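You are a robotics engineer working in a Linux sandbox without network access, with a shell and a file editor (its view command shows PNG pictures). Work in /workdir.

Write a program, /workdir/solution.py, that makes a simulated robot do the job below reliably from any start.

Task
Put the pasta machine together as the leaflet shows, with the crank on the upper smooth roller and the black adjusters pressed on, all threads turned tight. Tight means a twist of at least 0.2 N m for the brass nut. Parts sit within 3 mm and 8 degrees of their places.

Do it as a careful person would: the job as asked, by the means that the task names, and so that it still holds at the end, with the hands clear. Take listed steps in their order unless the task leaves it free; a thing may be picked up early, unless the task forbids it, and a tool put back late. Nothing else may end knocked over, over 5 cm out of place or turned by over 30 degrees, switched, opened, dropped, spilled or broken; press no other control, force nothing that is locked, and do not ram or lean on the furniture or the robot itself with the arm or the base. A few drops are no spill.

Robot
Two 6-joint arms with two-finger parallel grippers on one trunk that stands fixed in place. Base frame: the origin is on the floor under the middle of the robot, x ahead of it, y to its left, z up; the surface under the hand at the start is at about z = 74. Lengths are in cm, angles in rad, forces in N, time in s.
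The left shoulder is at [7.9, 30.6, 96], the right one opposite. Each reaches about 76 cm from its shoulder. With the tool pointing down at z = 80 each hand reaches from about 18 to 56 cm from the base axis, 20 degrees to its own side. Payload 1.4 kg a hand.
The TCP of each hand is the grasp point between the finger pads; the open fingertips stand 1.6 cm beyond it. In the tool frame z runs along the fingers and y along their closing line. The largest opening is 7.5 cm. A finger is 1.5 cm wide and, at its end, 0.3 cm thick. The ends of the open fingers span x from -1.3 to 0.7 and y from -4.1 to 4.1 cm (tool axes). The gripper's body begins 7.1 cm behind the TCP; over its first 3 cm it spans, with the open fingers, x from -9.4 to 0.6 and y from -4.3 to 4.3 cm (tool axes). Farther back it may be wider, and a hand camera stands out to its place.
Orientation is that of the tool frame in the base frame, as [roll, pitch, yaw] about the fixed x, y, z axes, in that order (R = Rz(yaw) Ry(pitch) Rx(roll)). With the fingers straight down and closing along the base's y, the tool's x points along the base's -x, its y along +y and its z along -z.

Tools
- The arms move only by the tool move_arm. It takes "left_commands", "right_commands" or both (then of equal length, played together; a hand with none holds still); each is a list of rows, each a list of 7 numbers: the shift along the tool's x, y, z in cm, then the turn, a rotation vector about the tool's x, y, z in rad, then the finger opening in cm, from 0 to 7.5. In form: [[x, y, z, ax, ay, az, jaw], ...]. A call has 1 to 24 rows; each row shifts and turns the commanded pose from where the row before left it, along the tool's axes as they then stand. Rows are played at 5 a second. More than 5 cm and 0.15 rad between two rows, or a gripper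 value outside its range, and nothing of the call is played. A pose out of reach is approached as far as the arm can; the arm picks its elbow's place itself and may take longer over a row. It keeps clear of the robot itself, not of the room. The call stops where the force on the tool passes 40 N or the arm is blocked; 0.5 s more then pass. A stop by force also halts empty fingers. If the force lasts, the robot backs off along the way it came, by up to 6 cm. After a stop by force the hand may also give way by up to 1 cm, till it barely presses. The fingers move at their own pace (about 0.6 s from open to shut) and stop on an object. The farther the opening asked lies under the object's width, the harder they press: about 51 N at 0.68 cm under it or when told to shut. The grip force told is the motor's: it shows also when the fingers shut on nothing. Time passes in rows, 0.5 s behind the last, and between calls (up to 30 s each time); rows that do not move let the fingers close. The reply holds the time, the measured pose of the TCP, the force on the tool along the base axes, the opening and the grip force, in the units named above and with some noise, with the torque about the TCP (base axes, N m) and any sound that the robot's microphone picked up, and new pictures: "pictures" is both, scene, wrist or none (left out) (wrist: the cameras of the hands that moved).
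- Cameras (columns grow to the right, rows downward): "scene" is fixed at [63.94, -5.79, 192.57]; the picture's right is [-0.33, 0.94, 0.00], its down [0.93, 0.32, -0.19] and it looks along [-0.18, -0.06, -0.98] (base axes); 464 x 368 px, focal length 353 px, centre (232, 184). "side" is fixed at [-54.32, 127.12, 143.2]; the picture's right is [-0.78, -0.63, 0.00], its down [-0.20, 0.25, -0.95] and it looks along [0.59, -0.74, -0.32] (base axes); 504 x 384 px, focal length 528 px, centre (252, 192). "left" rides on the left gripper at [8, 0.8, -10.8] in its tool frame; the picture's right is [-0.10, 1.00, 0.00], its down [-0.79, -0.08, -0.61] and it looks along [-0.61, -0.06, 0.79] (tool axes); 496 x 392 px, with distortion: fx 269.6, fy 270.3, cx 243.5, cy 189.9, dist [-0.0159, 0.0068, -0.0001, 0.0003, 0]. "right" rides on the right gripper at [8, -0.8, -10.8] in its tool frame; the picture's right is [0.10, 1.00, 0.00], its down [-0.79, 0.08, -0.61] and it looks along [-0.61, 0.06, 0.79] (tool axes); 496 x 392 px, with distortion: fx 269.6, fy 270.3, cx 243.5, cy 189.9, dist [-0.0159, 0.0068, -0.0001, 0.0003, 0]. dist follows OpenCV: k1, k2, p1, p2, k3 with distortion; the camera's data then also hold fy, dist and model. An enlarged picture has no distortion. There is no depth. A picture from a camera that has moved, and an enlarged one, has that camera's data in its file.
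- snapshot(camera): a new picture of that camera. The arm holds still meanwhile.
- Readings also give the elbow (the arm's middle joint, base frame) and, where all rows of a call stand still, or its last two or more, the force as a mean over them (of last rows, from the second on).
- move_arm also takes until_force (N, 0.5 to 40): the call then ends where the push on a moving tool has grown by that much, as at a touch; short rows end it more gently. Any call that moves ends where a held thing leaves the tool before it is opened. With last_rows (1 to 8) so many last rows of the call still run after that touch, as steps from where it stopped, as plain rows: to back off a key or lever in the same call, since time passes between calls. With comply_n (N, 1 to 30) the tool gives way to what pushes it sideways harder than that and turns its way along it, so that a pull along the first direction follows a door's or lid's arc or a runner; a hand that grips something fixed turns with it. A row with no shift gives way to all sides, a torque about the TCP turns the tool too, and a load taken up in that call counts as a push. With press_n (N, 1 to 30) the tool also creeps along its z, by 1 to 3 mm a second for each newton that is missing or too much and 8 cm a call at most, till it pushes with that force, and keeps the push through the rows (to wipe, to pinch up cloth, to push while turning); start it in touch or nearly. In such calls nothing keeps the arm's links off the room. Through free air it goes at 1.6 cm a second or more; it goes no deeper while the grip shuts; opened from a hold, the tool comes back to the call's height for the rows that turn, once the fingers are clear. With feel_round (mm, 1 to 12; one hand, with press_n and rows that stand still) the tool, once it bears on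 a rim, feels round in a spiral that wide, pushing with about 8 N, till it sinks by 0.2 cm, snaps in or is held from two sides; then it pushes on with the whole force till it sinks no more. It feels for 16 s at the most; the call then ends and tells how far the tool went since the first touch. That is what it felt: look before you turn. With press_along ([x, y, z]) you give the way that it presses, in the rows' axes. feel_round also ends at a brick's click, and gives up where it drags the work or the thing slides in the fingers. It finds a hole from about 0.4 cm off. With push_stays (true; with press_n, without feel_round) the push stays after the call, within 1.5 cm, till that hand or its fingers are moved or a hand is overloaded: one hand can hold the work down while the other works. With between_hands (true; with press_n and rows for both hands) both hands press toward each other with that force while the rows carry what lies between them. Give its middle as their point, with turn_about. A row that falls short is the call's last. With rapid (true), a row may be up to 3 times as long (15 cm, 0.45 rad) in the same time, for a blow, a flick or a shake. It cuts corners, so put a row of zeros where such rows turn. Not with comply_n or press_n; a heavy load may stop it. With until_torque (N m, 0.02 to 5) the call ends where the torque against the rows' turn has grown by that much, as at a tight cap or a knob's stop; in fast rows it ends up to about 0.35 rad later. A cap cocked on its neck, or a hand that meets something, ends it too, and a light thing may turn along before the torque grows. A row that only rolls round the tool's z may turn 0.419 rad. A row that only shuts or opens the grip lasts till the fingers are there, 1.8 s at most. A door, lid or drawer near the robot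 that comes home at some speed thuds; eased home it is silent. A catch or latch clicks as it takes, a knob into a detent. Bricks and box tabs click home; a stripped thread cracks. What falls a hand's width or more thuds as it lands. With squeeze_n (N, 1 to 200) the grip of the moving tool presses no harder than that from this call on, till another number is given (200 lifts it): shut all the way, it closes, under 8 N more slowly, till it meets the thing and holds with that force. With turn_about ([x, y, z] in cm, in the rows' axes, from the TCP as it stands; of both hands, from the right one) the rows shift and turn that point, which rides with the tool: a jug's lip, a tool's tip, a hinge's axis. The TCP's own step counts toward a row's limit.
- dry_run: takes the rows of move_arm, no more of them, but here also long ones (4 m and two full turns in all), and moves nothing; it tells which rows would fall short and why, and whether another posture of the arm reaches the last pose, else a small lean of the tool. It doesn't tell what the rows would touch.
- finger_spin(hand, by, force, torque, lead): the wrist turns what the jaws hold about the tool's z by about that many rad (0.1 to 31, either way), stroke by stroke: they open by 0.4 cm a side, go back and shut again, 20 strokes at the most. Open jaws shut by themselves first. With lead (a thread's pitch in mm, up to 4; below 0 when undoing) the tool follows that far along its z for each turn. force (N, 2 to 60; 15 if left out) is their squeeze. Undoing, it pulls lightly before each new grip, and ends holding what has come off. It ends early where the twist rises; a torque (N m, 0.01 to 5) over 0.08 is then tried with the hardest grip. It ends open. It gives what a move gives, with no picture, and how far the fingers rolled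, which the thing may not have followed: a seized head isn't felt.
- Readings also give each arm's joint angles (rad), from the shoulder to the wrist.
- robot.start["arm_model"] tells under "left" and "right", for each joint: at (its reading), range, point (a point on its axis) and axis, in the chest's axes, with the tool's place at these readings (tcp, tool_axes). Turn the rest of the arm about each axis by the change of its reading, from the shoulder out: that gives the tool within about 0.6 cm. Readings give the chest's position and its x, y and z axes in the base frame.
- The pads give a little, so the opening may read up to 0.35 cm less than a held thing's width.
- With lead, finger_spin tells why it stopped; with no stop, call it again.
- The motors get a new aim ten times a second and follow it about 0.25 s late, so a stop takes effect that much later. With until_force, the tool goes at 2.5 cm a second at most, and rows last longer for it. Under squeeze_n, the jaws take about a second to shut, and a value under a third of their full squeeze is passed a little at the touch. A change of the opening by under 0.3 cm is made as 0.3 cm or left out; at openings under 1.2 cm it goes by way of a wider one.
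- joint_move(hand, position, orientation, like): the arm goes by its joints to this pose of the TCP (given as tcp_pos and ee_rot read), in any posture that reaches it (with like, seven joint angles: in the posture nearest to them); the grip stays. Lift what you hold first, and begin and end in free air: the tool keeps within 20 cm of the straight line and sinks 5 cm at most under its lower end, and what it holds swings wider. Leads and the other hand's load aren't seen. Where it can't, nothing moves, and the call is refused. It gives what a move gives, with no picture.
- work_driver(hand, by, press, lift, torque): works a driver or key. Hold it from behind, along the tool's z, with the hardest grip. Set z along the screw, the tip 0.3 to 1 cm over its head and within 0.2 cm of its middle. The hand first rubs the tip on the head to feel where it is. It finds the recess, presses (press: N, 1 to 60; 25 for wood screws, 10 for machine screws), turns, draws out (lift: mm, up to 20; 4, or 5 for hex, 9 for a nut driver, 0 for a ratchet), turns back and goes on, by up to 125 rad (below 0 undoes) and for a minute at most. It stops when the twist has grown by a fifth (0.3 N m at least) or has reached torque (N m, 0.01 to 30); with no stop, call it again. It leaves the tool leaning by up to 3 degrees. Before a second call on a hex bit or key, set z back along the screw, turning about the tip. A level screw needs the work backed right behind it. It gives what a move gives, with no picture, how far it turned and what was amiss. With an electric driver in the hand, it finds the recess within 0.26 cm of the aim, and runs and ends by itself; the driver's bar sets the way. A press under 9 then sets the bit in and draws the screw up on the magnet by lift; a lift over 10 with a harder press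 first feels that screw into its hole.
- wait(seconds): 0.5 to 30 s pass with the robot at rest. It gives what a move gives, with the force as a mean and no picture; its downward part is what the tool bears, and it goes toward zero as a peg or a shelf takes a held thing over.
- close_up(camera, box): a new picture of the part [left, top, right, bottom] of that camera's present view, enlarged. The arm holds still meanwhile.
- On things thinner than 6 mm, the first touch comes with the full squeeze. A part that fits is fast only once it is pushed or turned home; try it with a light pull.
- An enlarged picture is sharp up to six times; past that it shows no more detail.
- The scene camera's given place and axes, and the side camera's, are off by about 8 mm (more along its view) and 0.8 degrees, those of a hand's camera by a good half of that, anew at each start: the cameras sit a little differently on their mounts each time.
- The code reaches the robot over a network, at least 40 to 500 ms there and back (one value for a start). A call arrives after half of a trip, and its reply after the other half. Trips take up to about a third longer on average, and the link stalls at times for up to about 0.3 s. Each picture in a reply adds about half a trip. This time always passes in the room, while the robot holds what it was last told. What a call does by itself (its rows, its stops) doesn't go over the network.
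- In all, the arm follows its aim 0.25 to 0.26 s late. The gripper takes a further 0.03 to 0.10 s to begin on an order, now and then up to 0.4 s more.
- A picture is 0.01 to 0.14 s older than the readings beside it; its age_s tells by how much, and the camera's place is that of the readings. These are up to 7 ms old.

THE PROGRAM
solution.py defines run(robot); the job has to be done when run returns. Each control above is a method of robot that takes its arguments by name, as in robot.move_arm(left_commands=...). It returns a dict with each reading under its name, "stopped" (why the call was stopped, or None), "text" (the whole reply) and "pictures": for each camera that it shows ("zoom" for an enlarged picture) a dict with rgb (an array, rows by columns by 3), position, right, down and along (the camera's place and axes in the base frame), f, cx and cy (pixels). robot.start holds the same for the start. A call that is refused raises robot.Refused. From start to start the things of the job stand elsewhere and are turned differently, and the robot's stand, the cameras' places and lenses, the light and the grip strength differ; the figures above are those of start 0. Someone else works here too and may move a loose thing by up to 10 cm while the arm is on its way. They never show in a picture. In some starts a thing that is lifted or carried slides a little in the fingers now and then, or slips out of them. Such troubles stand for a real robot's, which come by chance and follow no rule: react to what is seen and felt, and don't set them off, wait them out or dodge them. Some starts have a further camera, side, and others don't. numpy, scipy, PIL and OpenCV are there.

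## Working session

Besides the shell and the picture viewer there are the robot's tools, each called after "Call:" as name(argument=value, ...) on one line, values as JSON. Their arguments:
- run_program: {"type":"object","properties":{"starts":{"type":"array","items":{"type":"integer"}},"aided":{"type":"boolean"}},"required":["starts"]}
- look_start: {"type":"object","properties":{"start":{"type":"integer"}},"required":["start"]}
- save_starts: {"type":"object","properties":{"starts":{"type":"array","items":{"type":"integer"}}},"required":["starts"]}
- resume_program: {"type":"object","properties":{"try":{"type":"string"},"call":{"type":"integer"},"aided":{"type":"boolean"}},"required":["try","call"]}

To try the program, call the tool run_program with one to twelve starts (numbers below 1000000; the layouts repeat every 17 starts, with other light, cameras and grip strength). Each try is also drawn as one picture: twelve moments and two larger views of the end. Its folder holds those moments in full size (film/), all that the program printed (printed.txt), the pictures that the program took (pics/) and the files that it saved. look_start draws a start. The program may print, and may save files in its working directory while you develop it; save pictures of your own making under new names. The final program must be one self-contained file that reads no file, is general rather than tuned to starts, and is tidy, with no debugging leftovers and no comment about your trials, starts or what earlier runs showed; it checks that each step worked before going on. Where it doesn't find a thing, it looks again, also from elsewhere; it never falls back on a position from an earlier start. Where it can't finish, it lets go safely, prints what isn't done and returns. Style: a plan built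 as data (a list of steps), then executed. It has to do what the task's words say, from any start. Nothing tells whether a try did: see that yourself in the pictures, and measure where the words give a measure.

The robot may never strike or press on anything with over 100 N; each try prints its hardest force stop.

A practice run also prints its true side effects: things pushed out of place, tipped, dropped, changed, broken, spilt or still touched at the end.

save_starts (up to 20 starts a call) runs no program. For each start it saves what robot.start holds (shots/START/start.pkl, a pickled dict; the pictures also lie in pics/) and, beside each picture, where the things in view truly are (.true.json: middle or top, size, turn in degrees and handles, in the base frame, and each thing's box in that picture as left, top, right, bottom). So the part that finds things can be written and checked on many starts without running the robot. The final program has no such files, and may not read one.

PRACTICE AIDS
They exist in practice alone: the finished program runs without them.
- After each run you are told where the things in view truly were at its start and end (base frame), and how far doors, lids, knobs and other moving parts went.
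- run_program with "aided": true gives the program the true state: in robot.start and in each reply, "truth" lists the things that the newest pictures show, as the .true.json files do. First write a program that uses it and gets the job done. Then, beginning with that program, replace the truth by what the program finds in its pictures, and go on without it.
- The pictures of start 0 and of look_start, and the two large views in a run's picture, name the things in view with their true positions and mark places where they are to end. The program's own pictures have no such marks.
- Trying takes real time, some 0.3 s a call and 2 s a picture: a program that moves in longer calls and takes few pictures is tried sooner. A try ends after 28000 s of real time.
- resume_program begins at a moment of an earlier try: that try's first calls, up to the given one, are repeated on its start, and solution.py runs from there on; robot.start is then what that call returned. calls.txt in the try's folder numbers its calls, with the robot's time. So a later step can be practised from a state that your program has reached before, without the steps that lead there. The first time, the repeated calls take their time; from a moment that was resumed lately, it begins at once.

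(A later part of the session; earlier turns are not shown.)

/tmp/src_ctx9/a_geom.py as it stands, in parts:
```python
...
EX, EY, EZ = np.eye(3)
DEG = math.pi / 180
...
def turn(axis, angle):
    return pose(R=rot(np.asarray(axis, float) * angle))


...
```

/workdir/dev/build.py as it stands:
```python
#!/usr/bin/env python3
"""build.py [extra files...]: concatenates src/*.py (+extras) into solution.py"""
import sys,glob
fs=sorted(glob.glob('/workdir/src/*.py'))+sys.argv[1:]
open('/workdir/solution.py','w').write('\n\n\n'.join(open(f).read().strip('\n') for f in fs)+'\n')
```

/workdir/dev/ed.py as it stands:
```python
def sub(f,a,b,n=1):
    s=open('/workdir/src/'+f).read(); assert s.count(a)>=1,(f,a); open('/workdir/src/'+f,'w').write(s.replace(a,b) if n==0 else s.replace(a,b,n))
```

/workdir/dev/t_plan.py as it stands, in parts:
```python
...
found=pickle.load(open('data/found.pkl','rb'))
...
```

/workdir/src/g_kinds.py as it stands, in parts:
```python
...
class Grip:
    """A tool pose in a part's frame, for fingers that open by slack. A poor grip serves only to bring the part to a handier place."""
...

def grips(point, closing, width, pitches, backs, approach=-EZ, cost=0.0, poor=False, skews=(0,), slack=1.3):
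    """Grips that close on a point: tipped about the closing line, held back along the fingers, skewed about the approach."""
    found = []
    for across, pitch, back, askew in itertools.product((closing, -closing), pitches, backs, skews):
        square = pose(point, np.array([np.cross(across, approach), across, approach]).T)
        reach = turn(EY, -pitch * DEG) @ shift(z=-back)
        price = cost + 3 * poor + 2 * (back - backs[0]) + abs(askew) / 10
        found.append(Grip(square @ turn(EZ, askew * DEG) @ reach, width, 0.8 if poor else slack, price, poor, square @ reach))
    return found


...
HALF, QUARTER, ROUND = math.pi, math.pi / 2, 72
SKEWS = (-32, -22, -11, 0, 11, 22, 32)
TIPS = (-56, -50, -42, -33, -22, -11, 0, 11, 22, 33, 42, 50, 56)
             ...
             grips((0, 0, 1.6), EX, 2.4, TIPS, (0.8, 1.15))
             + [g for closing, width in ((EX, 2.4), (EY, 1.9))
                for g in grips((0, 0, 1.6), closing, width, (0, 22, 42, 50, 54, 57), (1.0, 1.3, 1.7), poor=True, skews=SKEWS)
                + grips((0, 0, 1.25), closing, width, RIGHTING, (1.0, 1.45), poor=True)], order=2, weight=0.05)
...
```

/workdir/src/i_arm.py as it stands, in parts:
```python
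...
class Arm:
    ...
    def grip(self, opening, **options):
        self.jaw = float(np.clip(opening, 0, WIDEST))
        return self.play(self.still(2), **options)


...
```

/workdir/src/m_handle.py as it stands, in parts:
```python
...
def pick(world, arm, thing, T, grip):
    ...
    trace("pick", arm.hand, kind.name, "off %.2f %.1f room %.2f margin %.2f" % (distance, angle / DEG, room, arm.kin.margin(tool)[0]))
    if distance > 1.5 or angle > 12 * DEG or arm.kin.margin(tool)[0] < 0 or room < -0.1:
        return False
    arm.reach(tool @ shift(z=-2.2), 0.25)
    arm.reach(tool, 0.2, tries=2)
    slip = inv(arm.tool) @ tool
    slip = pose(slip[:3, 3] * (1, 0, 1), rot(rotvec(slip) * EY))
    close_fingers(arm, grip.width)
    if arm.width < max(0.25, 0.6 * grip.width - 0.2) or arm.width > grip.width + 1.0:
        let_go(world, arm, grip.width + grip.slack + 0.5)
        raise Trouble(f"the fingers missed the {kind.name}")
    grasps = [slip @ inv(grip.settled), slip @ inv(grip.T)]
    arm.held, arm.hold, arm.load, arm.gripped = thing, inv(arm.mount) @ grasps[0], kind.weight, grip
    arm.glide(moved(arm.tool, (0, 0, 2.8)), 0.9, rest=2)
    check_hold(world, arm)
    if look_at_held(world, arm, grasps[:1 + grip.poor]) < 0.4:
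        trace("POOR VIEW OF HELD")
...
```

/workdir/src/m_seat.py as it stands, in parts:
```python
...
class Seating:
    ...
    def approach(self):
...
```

```bash
cd /workdir/dev; python3 - <<'E'
from ed import sub
sub('g_kinds.py','''def grips(point, closing, width, pitches, backs, approach=-EZ, cost=0.0, poor=False, skews=(0,), slack=1.3):
    """Grips that close on a point: tipped about the closing line, held back along the fingers, skewed about the approach."""''',
'''def grips(point, closing, width, pitches, backs, approach=-EZ, cost=0.0, poor=False, skews=(0,), depth=0.0, slack=1.3):
    """Grips that close on a point: tipped about the closing line, held back along the fingers, skewed about the approach.

    depth is the part's size across the closing line, which widens a skewed grip."""''')
sub('g_kinds.py','''        found.append(Grip(square @ turn(EZ, askew * DEG) @ reach, width, 0.8 if poor else slack, price, poor, square @ reach))''',
'''        span = width * math.cos(askew * DEG) + depth * math.sin(abs(askew) * DEG)
        found.append(Grip(square @ turn(EZ, askew * DEG) @ reach, width, (0.8 if poor else slack) + span - width, price, poor, square @ reach))''')
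sub('g_kinds.py','SKEWS = (-32, -22, -11, 0, 11, 22, 32)','SKEWS = (-33, -26, -19, -10, 0, 10, 19, 26, 33)')
sub('g_kinds.py','''             + [g for closing, width in ((EX, 2.4), (EY, 1.9))
                for g in grips((0, 0, 1.6), closing, width, (0, 22, 42, 50, 54, 57), (1.0, 1.3, 1.7), poor=True, skews=SKEWS)''',
'''             + [g for closing, width, depth in ((EX, 2.4, 1.9), (EY, 1.9, 2.4))
                for g in grips((0, 0, 1.6), closing, width, (0, 22, 42, 50, 54, 57), (1.0, 1.3, 1.6), poor=True, skews=SKEWS, depth=depth)''')
sub('m_handle.py','arm.width > grip.width + 1.0:','arm.width > grip.width + 1.2:')
E
(python3 t_plan.py 14 &  python3 t_plan.py 13; wait)
```

```text
14 crR22~ berth[39.0, 2.0] | R33 R50 L22 L11 roL30p~ roL11 L11 R42 R42 R56 blL57p~ blR22 R33 R11 nuR50~ nuL0 nuR33~ nuR0 guL56~ guL11 adR29~ adL0 adR44~ adR0 R33 43s
13 crL0~ adR1~ berth[39.0, 0.0] | R42 R50 L22 L11 L15 L11 blL50p~ blL11 blR54p~ blR11 blL54p~ blL11 blR57p~ blR11 R22 R22 nuR42~ nuL0 R0 guL50~ guL22 adR30~ adL0 adR45~ adR0 crL11~ crR33 143s
```

```bash
cd /workdir; python3 dev/build.py dev/trace.py; wc -l solution.py
```

```text
3175 solution.py
```

Call:
run_program(starts=[64,65,66,67,68,69])

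```text
start 64: the program ran to its end; ended at 1226 s after 594 calls; force stops 0; side effects: none; picture: runs/044_start64/film.png
truly, at the start (base frame, cm): machine base middle [54.6, 2.0, 80.6], turned -92.0 degrees; smooth roller middle [43.8, 32.3, 76.6], turned -90.0 degrees; ribbed roller middle [50.3, 32.3, 76.6], turned -90.0 degrees; smooth roller middle [56.8, 32.2, 76.6], turned -90.0 degrees; ribbed roller middle [37.3, 32.3, 76.6], turned -90.0 degrees; slide block middle [65.9, 9.2, 75.0], turned 172.0 degrees; slide block middle [70.5, 4.7, 75.0], turned -74.0 degrees; side frame middle [65.0, -22.4, 79.9], turned -73.0 degrees; top bar middle [46.1, -22.3, 76.3], turned -112.0 degrees; slide block middle [73.2, -5.1, 75.0], turned 149.0 degrees; slide block middle [67.8, -8.7, 75.0], turned 178.0 degrees; side frame middle [67.1, -29.1, 79.9], turned -73.0 degrees; top bar middle [36.0, -36.0, 75.1], turned 4.0 degrees; gear guard middle [68.3, 20.3, 79.4], turned 149.0 degrees; crank handle middle [39.6, 5.6, 75.0], turned -114.0 degrees; brass nut middle [49.9, -35.5, 74.9], turned -47.0 degrees
truly, at the end (base frame, cm): machine base middle [43.6, 2.8, 80.6], turned -95.0 degrees; smooth roller middle [46.9, 0.2, 79.5], turned -94.0 degrees; ribbed roller middle [40.0, 0.6, 82.1], turned -94.0 degrees; smooth roller middle [47.0, 0.1, 82.1], turned -94.0 degrees; ribbed roller middle [39.9, 0.8, 79.5], turned -94.0 degrees; slide block middle [47.6, 9.0, 83.6], turned 86.0 degrees; slide block middle [40.6, 9.5, 83.6], turned -94.0 degrees; side frame middle [42.8, -7.3, 80.3], turned -95.0 degrees; top bar middle [46.1, -22.3, 76.3], turned -112.0 degrees; slide block middle [73.2, -5.1, 75.0], turned 149.0 degrees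; slide block middle [46.4, -7.5, 83.6], turned 85.0 degrees; side frame middle [44.1, 9.3, 80.3], turned -94.0 degrees; top bar middle [36.0, -36.0, 75.1], turned 4.0 degrees; gear guard middle [68.3, 20.3, 79.4], turned 149.0 degrees; crank handle middle [47.3, -47.0, 75.0], turned 148.0 degrees; brass nut middle [49.9, -35.5, 74.9], turned -47.0 degrees
fit the upper smooth roller: the upper smooth roller jams
fit the front slide block at the crank end: no hand can get at the slide block
fit the front slide block at the crank end: no hand can get at the slide block
fit the front slide block at the crank end: no hand can get at the slide block
fit the front slide block at the crank end: no hand can get at the slide block
fit the front slide block at the crank end: no hand can get at the slide block
fit the front slide block at the crank end: no hand can get at the slide block
fit the front slide block at the crank end: no hand can get at the slide block
fit the front slide block at the crank end: no hand can get at the slide block
not done: fit the front slide block at the crank end; fit the top bar at the guard end; fit the top bar at the

start 65: the program ran to its end; ended at 1582 s after 941 calls; force stops 0; side effects: none; picture: runs/044_start65/film.png
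truly, at the start (base frame, cm): machine base middle [55.4, 6.3, 80.6], turned -89.0 degrees; smooth roller middle [45.7, 34.1, 76.6], turned -74.0 degrees; ribbed roller middle [51.9, 35.9, 76.6], turned -74.0 degrees; smooth roller middle [68.4, 43.5, 75.3], turned -83.0 degrees; ribbed roller middle [39.5, 32.2, 76.6], turned -74.0 degrees; slide block middle [67.3, 0.7, 75.0], turned 104.0 degrees; slide block middle [38.5, -13.2, 75.0], turned 165.0 degrees; side frame middle [56.3, -24.2, 79.9], turned -69.0 degrees; top bar middle [38.4, -26.6, 76.1], turned -136.0 degrees; slide block middle [77.4, 28.9, 75.0], turned 139.0 degrees; slide block middle [34.2, -13.1, 75.0], turned -180.0 degrees; side frame middle [58.8, -30.7, 79.9], turned -69.0 degrees; top bar middle [39.2, -44.0, 75.1], turned -164.0 degrees; gear guard middle [70.5, 17.0, 79.4], turned -26.0 degrees; crank handle middle [42.4, -2.1, 75.0], turned -90.0 degrees; brass nut middle [71.1, -25.3, 74.9], turned -180.0 degrees
truly, at the end (base frame, cm): machine base middle [42.5, 3.8, 80.6], turned -92.0 degrees; smooth roller middle [45.9, 1.4, 79.5], turned -92.0 degrees; ribbed roller middle [38.9, 1.5, 79.5], turned -92.0 degrees; smooth roller middle [45.9, 1.2, 82.1], turned -92.0 degrees; ribbed roller middle [39.0, 1.4, 82.1], turned -92.0 degrees; slide block middle [39.2, 10.4, 83.6], turned 87.0 degrees; slide block middle [46.3, 10.1, 83.7], turned 88.0 degrees; side frame middle [42.8, 10.2, 80.3], turned -92.0 degrees; top bar middle [38.4, -26.6, 76.1], turned -136.0 degrees; slide block middle [77.4, 28.9, 75.0], turned 139.0 degrees; slide block middle [45.7, -6.4, 83.7], turned 88.0 degrees; side frame middle [42.2, -6.3, 80.3], turned -92.0 degrees; top bar middle [39.2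, -44.0, 75.1], turned -164.0 degrees; gear guard middle [70.5, 17.0, 79.4], turned -26.0 degrees; crank handle middle [49.1, -44.6, 75.0], turned 119.0 degrees; brass nut middle [71.1, -25.3, 74.9], turned -180.0 degrees
fit the upper smooth roller: no hand can get at the smooth roller
fit the rear slide block at the crank end: the right arm finds no free way
fit the front slide block at the guard end: the right arm finds no free way
fit the front slide block at the guard end: the right arm finds no free way
fit the front slide block at the guard end: the right arm finds no free way
fit the front slide block at the crank end: no hand can get at the slide block
fit the front slide block at the crank end: no hand can get at the slide block
fit the front slide block at the crank end: no hand can get at the slide block
fit the front slide block at the crank end: no hand can get at the slide block
fit the front slide block at the crank end: no hand can get at the slide block
fit the front slide block at the crank end: no hand can get at the slide block
fit the front slide block at the crank end: no hand can get at the slide block
fit the front slide block at the crank end: no hand can get at the slide block
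not done: fit the front slide block at the crank end; fit the top bar at the guard end; fit the top bar at the

start 66: the program ran to its end; ended at 2135 s after 1050 calls; force stops 0; side effects: none; picture: runs/044_start66/film.png
truly, at the start (base frame, cm): machine base middle [49.9, 2.4, 80.6], turned -91.0 degrees; smooth roller middle [47.2, 34.4, 76.6], turned -100.0 degrees; ribbed roller middle [53.6, 33.3, 76.6], turned -100.0 degrees; smooth roller middle [70.6, 27.7, 75.4], turned 6.0 degrees; ribbed roller middle [40.8, 35.5, 76.6], turned -100.0 degrees; slide block middle [63.7, 15.1, 75.0], turned 156.0 degrees; slide block middle [50.4, 17.8, 75.0], turned 21.0 degrees; side frame middle [54.7, -24.0, 79.9], turned -90.0 degrees; top bar middle [28.9, -20.2, 75.1], turned -177.0 degrees; slide block middle [66.6, 10.1, 75.0], turned 177.0 degrees; slide block middle [60.8, 9.8, 75.0], turned 13.0 degrees; side frame middle [54.7, -31.0, 79.9], turned -90.0 degrees; top bar middle [38.4, -31.7, 76.3], turned 95.0 degrees; gear guard middle [64.5, -1.1, 79.4], turned 140.0 degrees; crank handle middle [33.7, -7.0, 75.0], turned -94.0 degrees; brass nut middle [52.6, -14.8, 74.9], turned -46.0 degrees
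truly, at the end (base frame, cm): machine base middle [40.8, 1.8, 80.6], turned -93.0 degrees; smooth roller middle [44.3, -0.8, 79.5], turned -93.0 degrees; ribbed roller middle [37.2, -0.5, 79.5], turned -93.0 degrees; smooth roller middle [44.3, -0.6, 82.1], turned -93.0 degrees; ribbed roller middle [37.3, -0.3, 82.1], turned -93.0 degrees; slide block middle [37.7, 8.4, 83.6], turned -93.0 degrees; slide block middle [36.9, -8.1, 83.6], turned 87.0 degrees; side frame middle [41.2, 8.3, 80.3], turned -93.0 degrees; top bar middle [41.1, 8.3, 85.8], turned -93.0 degrees; slide block middle [43.9, -8.4, 83.6], turned 87.0 degrees; slide block middle [44.7, 8.2, 83.6], turned 87.0 degrees; side frame middle [40.4, -8.3, 80.3], turned -93.0 degrees; top bar middle [40.4, -8.3, 85.8], turned -93.0 degrees; gear guard middle [41.2, 11.3, 80.6], turned -93.0 degrees; crank handle middle [43.5, -13.1, 79.2], turned -93.0 degrees; brass nut middle [40.3, -8.3, 86.9], turned 156.0 degrees
fit the side frame at the guard end: the side frame at the guard end does not go in
fit the front slide block at the crank end: the slide block is not where it was
the pasta machine is put together

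start 67: the program ran to its end; ended at 710 s after 381 calls; force stops 0; side effects: none; picture: runs/044_start67/film.png
truly, at the start (base frame, cm): machine base middle [55.3, 7.3, 80.6], turned -88.0 degrees; smooth roller middle [44.9, 35.9, 76.6], turned -91.0 degrees; ribbed roller middle [63.2, 45.6, 75.3], turned 95.0 degrees; smooth roller middle [57.9, 35.8, 76.6], turned -91.0 degrees; ribbed roller middle [38.4, 36.0, 76.6], turned -91.0 degrees; slide block middle [40.6, 21.2, 75.0], turned -160.0 degrees; slide block middle [52.5, 24.0, 75.0], turned 91.0 degrees; side frame middle [68.0, -17.5, 79.9], turned -89.0 degrees; top bar middle [57.3, -34.5, 75.1], turned 39.0 degrees; slide block middle [36.2, 17.1, 75.0], turned 91.0 degrees; slide block middle [39.9, -2.8, 75.0], turned 99.0 degrees; side frame middle [68.1, -24.5, 79.9], turned -89.0 degrees; top bar middle [34.8, -22.3, 75.1], turned -7.0 degrees; gear guard middle [71.0, 7.9, 79.4], turned -12.0 degrees; crank handle middle [39.2, 6.8, 75.0], turned -89.0 degrees; brass nut middle [60.6, -11.1, 74.9], turned 31.0 degrees
truly, at the end (base frame, cm): machine base middle [42.7, 0.5, 80.6], turned -92.0 degrees; smooth roller middle [44.9, 35.9, 76.6], turned -91.0 degrees; ribbed roller middle [63.2, 45.6, 75.3], turned 95.0 degrees; smooth roller middle [57.9, 35.8, 76.6], turned -91.0 degrees; ribbed roller middle [38.4, 36.0, 76.6], turned -91.0 degrees; slide block middle [40.6, 21.2, 75.0], turned -160.0 degrees; slide block middle [52.5, 24.0, 75.0], turned 91.0 degrees; side frame middle [42.4, -9.6, 80.3], turned -92.0 degrees; top bar middle [57.3, -34.5, 75.1], turned 39.0 degrees; slide block middle [36.2, 17.1, 75.0], turned 91.0 degrees; slide block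 middle [38.2, -35.2, 75.0], turned 86.0 degrees; side frame middle [59.2, -1.5, 74.7], turned -177.0 degrees; top bar middle [34.8, -22.3, 75.1], turned -7.0 degrees; gear guard middle [71.0, 7.9, 79.4], turned -12.0 degrees; crank handle middle [49.6, -43.8, 75.0], turned 179.0 degrees; brass nut middle [60.8, -11.5, 74.9], turned 27.0 degrees
the side frame at the crank end has left the fingers
fit the side frame at the crank end: the side frame at the crank end is not in its place
fit the side frame at the guard end: no hand can get at the side frame
fit the side frame at the guard end: no hand can get at the side frame
fit the side frame at the guard end: no hand can get at the side frame
fit the side frame at the guard end: no hand can get at the side frame
fit the side frame at the guard end: no hand can get at the side frame
fit the side frame at the guard end: no hand can get at the side frame
fit the side frame at the guard end: no hand can get at the side frame
fit the side frame at the guard end: no hand can get at the side frame
not done: fit the side frame at the guard end; fit the lower smooth roller; fit the lower ribbed roller; fit t

start 68: the program ran to its end; ended at 1425 s after 852 calls; force stops 0; side effects: none; picture: runs/044_start68/film.png
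truly, at the start (base frame, cm): machine base middle [49.6, -5.1, 80.6], turned -90.0 degrees; smooth roller middle [48.0, 25.2, 76.6], turned -105.0 degrees; ribbed roller middle [54.3, 23.5, 76.6], turned -105.0 degrees; smooth roller middle [67.7, 20.7, 75.5], turned 164.0 degrees; ribbed roller middle [41.8, 26.8, 76.6], turned -105.0 degrees; slide block middle [38.8, 10.0, 75.0], turned 142.0 degrees; slide block middle [30.7, -9.9, 75.0], turned -149.0 degrees; side frame middle [56.8, -37.5, 79.9], turned -85.0 degrees; top bar middle [40.2, -54.4, 75.1], turned -85.0 degrees; slide block middle [35.0, 0.9, 75.0], turned 29.0 degrees; slide block middle [66.0, -14.1, 75.0], turned 90.0 degrees; side frame middle [57.4, -44.5, 79.9], turned -85.0 degrees; top bar middle [61.0, -27.0, 75.1], turned -83.0 degrees; gear guard middle [62.2, -0.8, 79.4], turned 9.0 degrees; crank handle middle [35.6, -19.5, 75.0], turned -92.0 degrees; brass nut middle [36.1, -27.3, 74.9], turned 113.0 degrees
truly, at the end (base frame, cm): machine base middle [42.2, -1.0, 80.6], turned -79.0 degrees; smooth roller middle [46.0, -2.6, 79.5], turned -79.0 degrees; ribbed roller middle [39.2, -3.9, 79.5], turned -79.0 degrees; smooth roller middle [46.0, -2.6, 82.1], turned -79.0 degrees; ribbed roller middle [39.2, -3.9, 82.1], turned -79.0 degrees; slide block middle [44.4, 6.1, 83.6], turned 101.0 degrees; slide block middle [37.6, 4.7, 83.7], turned -79.0 degrees; side frame middle [44.0, -11.0, 80.3], turned -79.0 degrees; top bar middle [41.0, 5.4, 85.8], turned -80.0 degrees; slide block middle [40.6, -11.6, 83.7], turned 100.0 degrees; slide block middle [47.4, -10.3, 83.6], turned 101.0 degrees; side frame middle [41.0, 5.4, 80.3], turned -79.0 degrees; top bar middle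 [61.2, -26.9, 75.1], turned -82.0 degrees; gear guard middle [62.2, -0.8, 79.4], turned 9.0 degrees; crank handle middle [35.6, -19.5, 75.0], turned -92.0 degrees; brass nut middle [36.1, -27.3, 74.9], turned 113.0 degrees
bring the base within reach: the slide block is not where it was
fit the upper ribbed roller: the upper ribbed roller does not go home
fit the top bar at the guard end: the fingers missed the top bar
fit the top bar at the crank end: the fingers missed the top bar
fit the top bar at the crank end: the fingers missed the top bar
fit the top bar at the crank end: the fingers missed the top bar
fit the top bar at the crank end: the fingers missed the top bar
fit the top bar at the crank end: the fingers missed the top bar
fit the top bar at the crank end: the fingers missed the top bar
fit the top bar at the crank end: the fingers missed the top bar
fit the top bar at the crank end: the fingers missed the top bar
not done: fit the top bar at the crank end; fit the brass nut at the guard end; tighten the brass nut at the g

start 69: the program ran to its end; ended at 2034 s after 1107 calls; force stops 1, the hardest at 40 N; side effects: none; picture: runs/044_start69/film.png
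truly, at the start (base frame, cm): machine base middle [59.0, 14.0, 80.6], turned -81.0 degrees; smooth roller middle [39.7, 46.3, 76.6], turned -103.0 degrees; ribbed roller middle [46.1, 44.9, 76.6], turned -103.0 degrees; smooth roller middle [59.0, 50.1, 75.5], turned 36.0 degrees; ribbed roller middle [33.4, 47.7, 76.6], turned -103.0 degrees; slide block middle [44.7, 12.1, 75.0], turned -59.0 degrees; slide block middle [40.6, 20.9, 75.0], turned -87.0 degrees; side frame middle [54.7, -14.0, 79.9], turned -90.0 degrees; top bar middle [34.2, -12.9, 76.3], turned -110.0 degrees; slide block middle [30.7, 14.4, 75.0], turned 76.0 degrees; slide block middle [45.5, -6.3, 75.0], turned 95.0 degrees; side frame middle [54.7, -21.0, 79.9], turned -90.0 degrees; top bar middle [65.7, -6.5, 75.1], turned -80.0 degrees; gear guard middle [65.7, 33.8, 79.4], turned -101.0 degrees; crank handle middle [41.7, 3.8, 75.0], turned -78.0 degrees; brass nut middle [61.6, -28.5, 74.9], turned -106.0 degrees
truly, at the end (base frame, cm): machine base middle [43.5, 4.1, 80.6], turned -90.0 degrees; smooth roller middle [47.0, 1.9, 82.1], turned -90.0 degrees; ribbed roller middle [40.0, 1.6, 79.5], turned -90.0 degrees; smooth roller middle [46.9, 1.6, 79.5], turned -90.0 degrees; ribbed roller middle [40.0, 1.8, 82.1], turned -91.0 degrees; slide block middle [47.0, 10.6, 83.6], turned -90.0 degrees; slide block middle [39.9, -6.0, 83.6], turned -90.0 degrees; side frame middle [43.6, 10.6, 80.3], turned -90.0 degrees; top bar middle [43.5, 10.6, 85.8], turned -90.0 degrees; slide block middle [46.9, -6.0, 83.6], turned -90.0 degrees; slide block middle [40.0, 10.6, 83.6], turned 90.0 degrees; side frame middle [43.4, -6.0, 80.3], turned -90.0 degrees; top bar middle [43.5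, -6.0, 85.8], turned -90.0 degrees; gear guard middle [43.6, 13.6, 80.6], turned -91.0 degrees; crank handle middle [47.1, -10.7, 79.2], turned -90.0 degrees; brass nut middle [43.5, 10.6, 86.9], turned -40.0 degrees
tighten the brass nut at the guard end: the hand does not settle over the nut
fit the gear guard: the gear guard does not go in
the pasta machine is put together
```

```bash
cd /workdir/runs; grep -nE "TROUBLE|LOST|pick .* slide block|STEP fit .*block|put slide|survey" 044_start64/log.txt | cut -c1-190 | head -40; echo; grep -nE "TROUBLE|LOST|pick .* slide block|STEP fit .*block|put slide" 044_start65/log.txt | cut -c1-190 | head -40
```

```text
3:c18 p14 t7 survey gear guard [([68.6, 20.4, 79.4], 149, np.float64(0.81))]
4:c18 p14 t7 survey side frame [([65.4, -22.1, 79.8], 107, np.float64(0.82)), ([67.5, -28.8, 79.8], 108, np.float64(0.82))]
5:c18 p14 t7 survey ribbed roller [([37.6, 32.7, 76.2], -90, np.float64(0.75)), ([50.6, 32.9, 76.0], -90, np.float64(0.64))]
6:c18 p14 t7 survey smooth roller [([44.1, 32.7, 76.1], -90, np.float64(0.87)), ([57.1, 32.7, 76.0], -90, np.float64(0.84))]
7:c18 p14 t7 survey top bar [([46.5, -22.0, 75.9], -112, np.float64(0.9)), ([36.9, -35.6, 75.7], 3, np.float64(0.85))]
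8:c18 p14 t7 survey crank [([40.1, 5.7, 75.0], -114, np.float64(0.74))]
9:c18 p14 t7 survey slide block [([68.2, -8.4, 75.0], 176, np.float64(0.89)), ([73.5, -4.8, 75.0], 149, np.float64(0.88)), ([66.3, 9.4, 75.0], 171, np.float64(0.83)), ([70.9, 4.9, 75.0], 106
10:c18 p14 t7 survey brass nut [([50.5, -35.1, 75.0], 0, np.float64(0.88)), ([44.8, -39.5, 75.0], 0, np.float64(0.82))]
11:c18 p14 t7 survey adjuster [([37.8, -5.3, 75.2], -45, np.float64(0.78)), ([39.5, -13.3, 75.2], -119, np.float64(0.76))]
12:c18 p14 t7 survey roller rack [([47.0, 33.0, 75.5], 90, np.float64(0.78))]
13:c18 p14 t7 survey frame rack [([66.3, -25.3, 74.8], 108, np.float64(0.53))]
14:c18 p14 t7 survey bar rack [([45.5, -24.8, 74.6], 68, np.float64(0.86))]
51:c117 p48 t228 survey gear guard [([68.0, 21.3, 79.3], 150, np.float64(0.81))]
52:c117 p48 t228 survey side frame [([65.5, -21.2, 79.7], 108, np.float64(0.81)), ([67.7, -27.9, 79.7], 108, np.float64(0.81))]
53:c117 p48 t228 survey ribbed roller [([36.7, 33.2, 76.0], -89, np.float64(0.74)), ([49.8, 33.3, 76.1], -89, np.float64(0.67))]
54:c117 p48 t228 survey smooth roller [([43.3, 33.2, 76.1], -89, np.float64(0.87)), ([56.3, 33.5, 75.9], -89, np.float64(0.83))]
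55:c117 p48 t228 survey top bar [([46.6, -21.5, 75.8], -111, np.float64(0.91)), ([37.1, -35.2, 75.7], 5, np.float64(0.88))]
56:c117 p48 t228 survey crank [([48.4, -46.0, 74.9], 149, np.float64(0.77))]
57:c117 p48 t228 survey slide block [([73.4, -3.9, 74.9], 149, np.float64(0.87)), ([65.8, 10.3, 74.9], 173, np.float64(0.86)), ([68.1, -7.5, 74.9], 0, np.float64(0.8)), ([70.5, 5.9, 74.9], 1
58:c117 p48 t228 survey brass nut [([50.8, -34.5, 74.9], 0, np.float64(0.88)), ([45.2, -39.0, 74.9], 0, np.float64(0.83))]
59:c117 p48 t228 survey adjuster [([45.5, 47.8, 75.1], 7, np.float64(0.81)), ([39.3, -13.1, 75.1], 61, np.float64(0.71))]
60:c117 p48 t228 survey roller rack [([46.2, 33.6, 75.4], 91, np.float64(0.74))]
61:c117 p48 t228 survey frame rack [([66.4, -24.9, 74.7], 18, np.float64(0.53))]
62:c117 p48 t228 survey bar rack [([45.6, -24.2, 74.5], 69, np.float64(0.86))]
190:c252 p81 t541 TROUBLE the upper smooth roller jams 
214:c280 p88 t597 STEP fit the rear slide block at the guard end
217:c283 p89 t614 pick left slide block off 0.19 0.2 room 0.84 margin 0.55
220:c293 p91 t637 put slide block [ 0.09  0.08 -0.01]
223:c298 p92 t647 pick left slide block off 0.09 4.7 room 0.94 margin 0.58
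234:c316 p95 t681 STEP fit the rear slide block at the crank end
237:c319 p96 t703 pick right slide block off 0.20 0.3 room 0.65 margin 0.66
241:c330 p98 t725 put slide block [0.67 0.33 0.24]
244:c335 p99 t735 pick right slide block off 0.92 3.2 room 0.98 margin 0.78
288:c370 p107 t805 STEP fit the front slide block at the guard end
291:c375 p108 t822 pick left slide block off 0.08 0.4 room 0.64 margin 0.35
294:c387 p110 t847 put slide block [ 0.22  0.17 -0.  ]
297:c392 p111 t856 pick left slide block off 0.10 1.1 room 0.89 margin 0.92
316:c410 p115 t892 STEP fit the front slide block at the crank end
317:c410 p115 t892 TROUBLE no hand can get at the slide block 
319:c428 p129 t901 survey gear guard [([68.1, 21.4, 79.3], 150, np.float64(0.86))]

175:c223 p84 t474 TROUBLE no hand can get at the smooth roller 
249:c319 p128 t644 STEP fit the rear slide block at the guard end
252:c323 p129 t656 pick right slide block off 0.23 0.3 room 0.26 margin 0.72
290:c355 p137 t718 STEP fit the rear slide block at the crank end
291:c355 p137 t718 TROUBLE the right arm finds no free way 
331:c396 p170 t758 STEP fit the rear slide block at the crank end
334:c399 p171 t776 pick right slide block off 0.33 0.2 room 0.91 margin 0.81
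368:c424 p177 t825 STEP fit the front slide block at the guard end
369:c424 p177 t825 TROUBLE the right arm finds no free way 
409:c465 p210 t862 STEP fit the front slide block at the guard end
410:c466 p210 t875 TROUBLE the right arm finds no free way 
456:c518 p247 t953 STEP fit the front slide block at the guard end
457:c518 p247 t953 TROUBLE the right arm finds no free way 
504:c571 p284 t1031 STEP fit the front slide block at the guard end
507:c574 p285 t1042 pick right slide block off 0.18 0.8 room 1.00 margin 0.32
510:c584 p287 t1064 put slide block [0.46 0.41 0.59]
513:c591 p288 t1080 pick left slide block off 0.69 0.8 room 1.19 margin 1.11
523:c606 p291 t1108 STEP fit the front slide block at the crank end
524:c606 p291 t1108 TROUBLE no hand can get at the slide block 
564:c647 p324 t1144 STEP fit the front slide block at the crank end
565:c647 p324 t1144 TROUBLE no hand can get at the slide block 
612:c698 p361 t1216 STEP fit the front slide block at the crank end
613:c698 p361 t1216 TROUBLE no hand can get at the slide block 
661:c748 p398 t1292 STEP fit the front slide block at the crank end
662:c748 p398 t1292 TROUBLE no hand can get at the slide block 
709:c800 p435 t1366 STEP fit the front slide block at the crank end
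710:c800 p435 t1366 TROUBLE no hand can get at the slide block 
757:c850 p472 t1442 STEP fit the front slide block at the crank end
758:c850 p472 t1442 TROUBLE no hand can get at the slide block 
804:c900 p509 t1514 STEP fit the front slide block at the crank end
805:c900 p509 t1514 TROUBLE no hand can get at the slide block 
838:c939 p535 t1576 STEP fit the front slide block at the crank end
839:c939 p535 t1576 TROUBLE no hand can get at the slide block 
```

```bash
cd /workdir/runs; grep -n "STEP fit the top bar at the guard end" 044_start68/log.txt; awk '/STEP fit the top bar at the guard end/{f=1} f' 044_start68/log.txt | cut -c1-200 | head -70
```

```text
400:c541 p229 t888 STEP fit the top bar at the guard end
418:c567 p242 t924 STEP fit the top bar at the guard end
c541 p229 t888 STEP fit the top bar at the guard end
c544 p230 t901 rivals [(np.float64(0.82), np.float64(1.0), 0.0, 0), (np.float64(0.87), np.float64(1.0), 0.0, 0)]
c544 p230 t901 thing top bar score 0.82 [ 0.52 -0.26 -0.95] turn 2.3 [ 59.58 -28.11  74.96]
c544 p230 t901 pick right top bar off 1.11 2.3 room 1.01 margin 0.45
c551 p230 t912 TROUBLE the fingers missed the top bar 
c567 p242 t924 sight None support 0.84 seen 924 strain 1.5 [0.07 0.07 0.01] [-0.   0.  -0.1]
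c567 p242 t924 survey gear guard [([61.3, -2.0, 79.5], 8, np.float64(0.91))]
c567 p242 t924 survey side frame []
c567 p242 t924 survey ribbed roller []
c567 p242 t924 survey smooth roller []
c567 p242 t924 survey top bar [([37.8, -54.6, 75.8], -86, np.float64(0.89)), ([59.0, -27.8, 75.9], 96, np.float64(0.88))]
c567 p242 t924 survey crank [([34.3, -19.9, 75.1], -92, np.float64(0.74))]
c567 p242 t924 survey slide block []
c567 p242 t924 survey brass nut [([32.0, -45.2, 75.0], 0, np.float64(0.94)), ([34.5, -27.8, 75.0], 0, np.float64(0.82))]
c567 p242 t924 survey adjuster [([49.9, -52.2, 75.2], -44, np.float64(0.85)), ([47.1, -30.4, 75.2], 176, np.float64(0.72))]
c567 p242 t924 survey roller rack [([51.0, 24.0, 75.6], 74, np.float64(0.75))]
c567 p242 t924 survey frame rack [([54.8, -41.8, 74.9], 4, np.float64(0.63))]
c567 p242 t924 survey bar rack [([36.6, -35.9, 74.7], 89, np.float64(0.9))]
c567 p242 t924 STEP fit the top bar at the guard end
c570 p243 t937 rivals [(np.float64(0.9), np.float64(0.92), 0.0, 0), (np.float64(0.82), np.float64(0.92), 0.0, 0)]
c570 p243 t937 thing top bar score 0.93 [ 0.09 -0.68 -0.45] turn 0.9 [ 37.88 -55.29  75.39]
c570 p243 t937 pick right top bar off 0.82 0.9 room 0.02 margin 1.16
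c576 p244 t947 held top bar support 0.89 seen 227 [0.02 0.   0.07] [-0.16 -0.09 -0.2 ] width 1.5
c579 p245 t954 sight right support 0.84 seen 217 strain 0.7 [-0.01  0.03 -0.04] [-0.05  0.03 -0.03]
c579 p245 t954 held top bar support 0.93 seen 217 [-0.05  0.    0.06] [ 0.07 -0.2   0.01] width 1.5
c579 p245 t954 approach room [0.16 0.55] [0.67 0.59] [-0.29 -0.08  3.59] [ 0.01 -0.04  0.74]
c580 p245 t957   move [2.7 1. ] [0. 0. 0.] 0.0 -> [ 0.06 -0.14  1.22] [-0.02  0.04 -0.25] [-0.8, 0.4, 5.9]
c581 p245 t960   move [ 0.9 -0.8] [0. 0. 0.] 0.0 -> [ 0.   -0.06  0.02] [0.02 0.07 0.14] [-1.3, -0.2, 7.7]
c582 p245 t961   move -1.2 [ 0.   -0.03  0.  ] 0.0 -> [-0.01 -0.07  0.04] [0.32 0.35 0.05] [-0.6, 0.1, 11.7]
c586 p246 t966 measure top bar support 0.93 seen 249 [ 0.04 -0.    0.04] [0.02 0.54 0.12]
c586 p246 t966 CHECKPOINT 15 real 1102 cpu 191
c586 p246 t966 STEP fit the top bar at the crank end
c589 p247 t974 rivals [(np.float64(0.8), np.float64(1.0), np.float64(0.05), 0), (np.float64(0.87), np.float64(1.0), np.float64(0.06), 0)]
c589 p247 t974 thing top bar score 0.72 [ 0.26 -0.04 -0.68] turn 2.4 [ 59.3  -27.89  75.23]
c589 p247 t974 pick right top bar off 0.73 2.4 room 1.31 margin 0.44
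c596 p247 t985 TROUBLE the fingers missed the top bar 
c613 p259 t997 sight None support 0.83 seen 940 strain 0.4 [0.02 0.05 0.  ] [-0.01 -0.   -0.03]
c613 p259 t997 survey gear guard [([61.3, -2.0, 79.5], 8, np.float64(0.9))]
c613 p259 t997 survey side frame []
c613 p259 t997 survey ribbed roller []
c613 p259 t997 survey smooth roller []
c613 p259 t997 survey top bar [([59.1, -27.9, 75.9], 96, np.float64(0.87))]
c613 p259 t997 survey crank [([34.3, -19.9, 75.1], -92, np.float64(0.74))]
c613 p259 t997 survey slide block []
c613 p259 t997 survey brass nut [([32.0, -45.2, 75.0], 0, np.float64(0.94)), ([34.5, -27.8, 75.0], 0, np.float64(0.81))]
c613 p259 t997 survey adjuster [([49.9, -52.2, 75.2], -44, np.float64(0.85)), ([47.1, -30.4, 75.2], 176, np.float64(0.76))]
c613 p259 t997 survey roller rack [([51.0, 24.0, 75.6], 74, np.float64(0.75))]
c613 p259 t997 survey frame rack [([54.8, -42.4, 74.9], 4, np.float64(0.6))]
c613 p259 t997 survey bar rack [([36.6, -35.9, 74.7], 89, np.float64(0.91))]
c613 p259 t997 STEP fit the top bar at the crank end
c617 p260 t1015 rivals [(np.float64(0.79), np.float64(1.0), np.float64(0.05), 0), (np.float64(0.84), np.float64(1.0), np.float64(0.06), 0)]
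c617 p260 t1015 thing top bar score 0.70 [ 0.2  -0.08 -0.67] turn 2.2 [ 59.28 -27.96  75.24]
c617 p260 t1015 pick right top bar off 0.69 2.2 room 1.32 margin 0.44
c625 p260 t1027 TROUBLE the fingers missed the top bar 
c642 p272 t1040 sight None support 0.83 seen 940 strain 0.2 [0.01 0.03 0.  ] [-0.   -0.   -0.02]
c642 p272 t1040 survey gear guard [([61.3, -2.0, 79.5], 8, np.float64(0.9))]
c642 p272 t1040 survey side frame []
c642 p272 t1040 survey ribbed roller []
c642 p272 t1040 survey smooth roller []
c642 p272 t1040 survey top bar [([59.1, -27.9, 75.9], -84, np.float64(0.9))]
c642 p272 t1040 survey crank [([34.3, -19.9, 75.1], -92, np.float64(0.74))]
c642 p272 t1040 survey slide block []
c642 p272 t1040 survey brass nut [([32.0, -45.2, 75.0], 0, np.float64(0.92)), ([34.5, -27.8, 75.0], 0, np.float64(0.79))]
c642 p272 t1040 survey adjuster [([49.9, -52.2, 75.2], -44, np.float64(0.85)), ([47.1, -30.3, 75.2], 176, np.float64(0.65))]
c642 p272 t1040 survey roller rack [([51.0, 24.0, 75.6], 74, np.float64(0.75))]
c642 p272 t1040 survey frame rack [([54.8, -42.4, 74.9], 4, np.float64(0.61))]
c642 p272 t1040 survey bar rack [([36.6, -35.9, 74.7], 89, np.float64(0.9))]
c645 p273 t1053 sight left support 0.80 seen 996 strain 1.6 [ 0.09 -0.    0.04] [-0.14 -0.15 -0.06]
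c648 p274 t1060 sight left support 0.74 seen 931 strain 2.4 [-0.07  0.07  0.02] [ 0.16  0.04 -0.09]
c648 p274 t1060 sight left support 0.76 seen 929 strain 1.2 [-0.14  0.08  0.07] [ 0.3  -0.08 -0.12]
```

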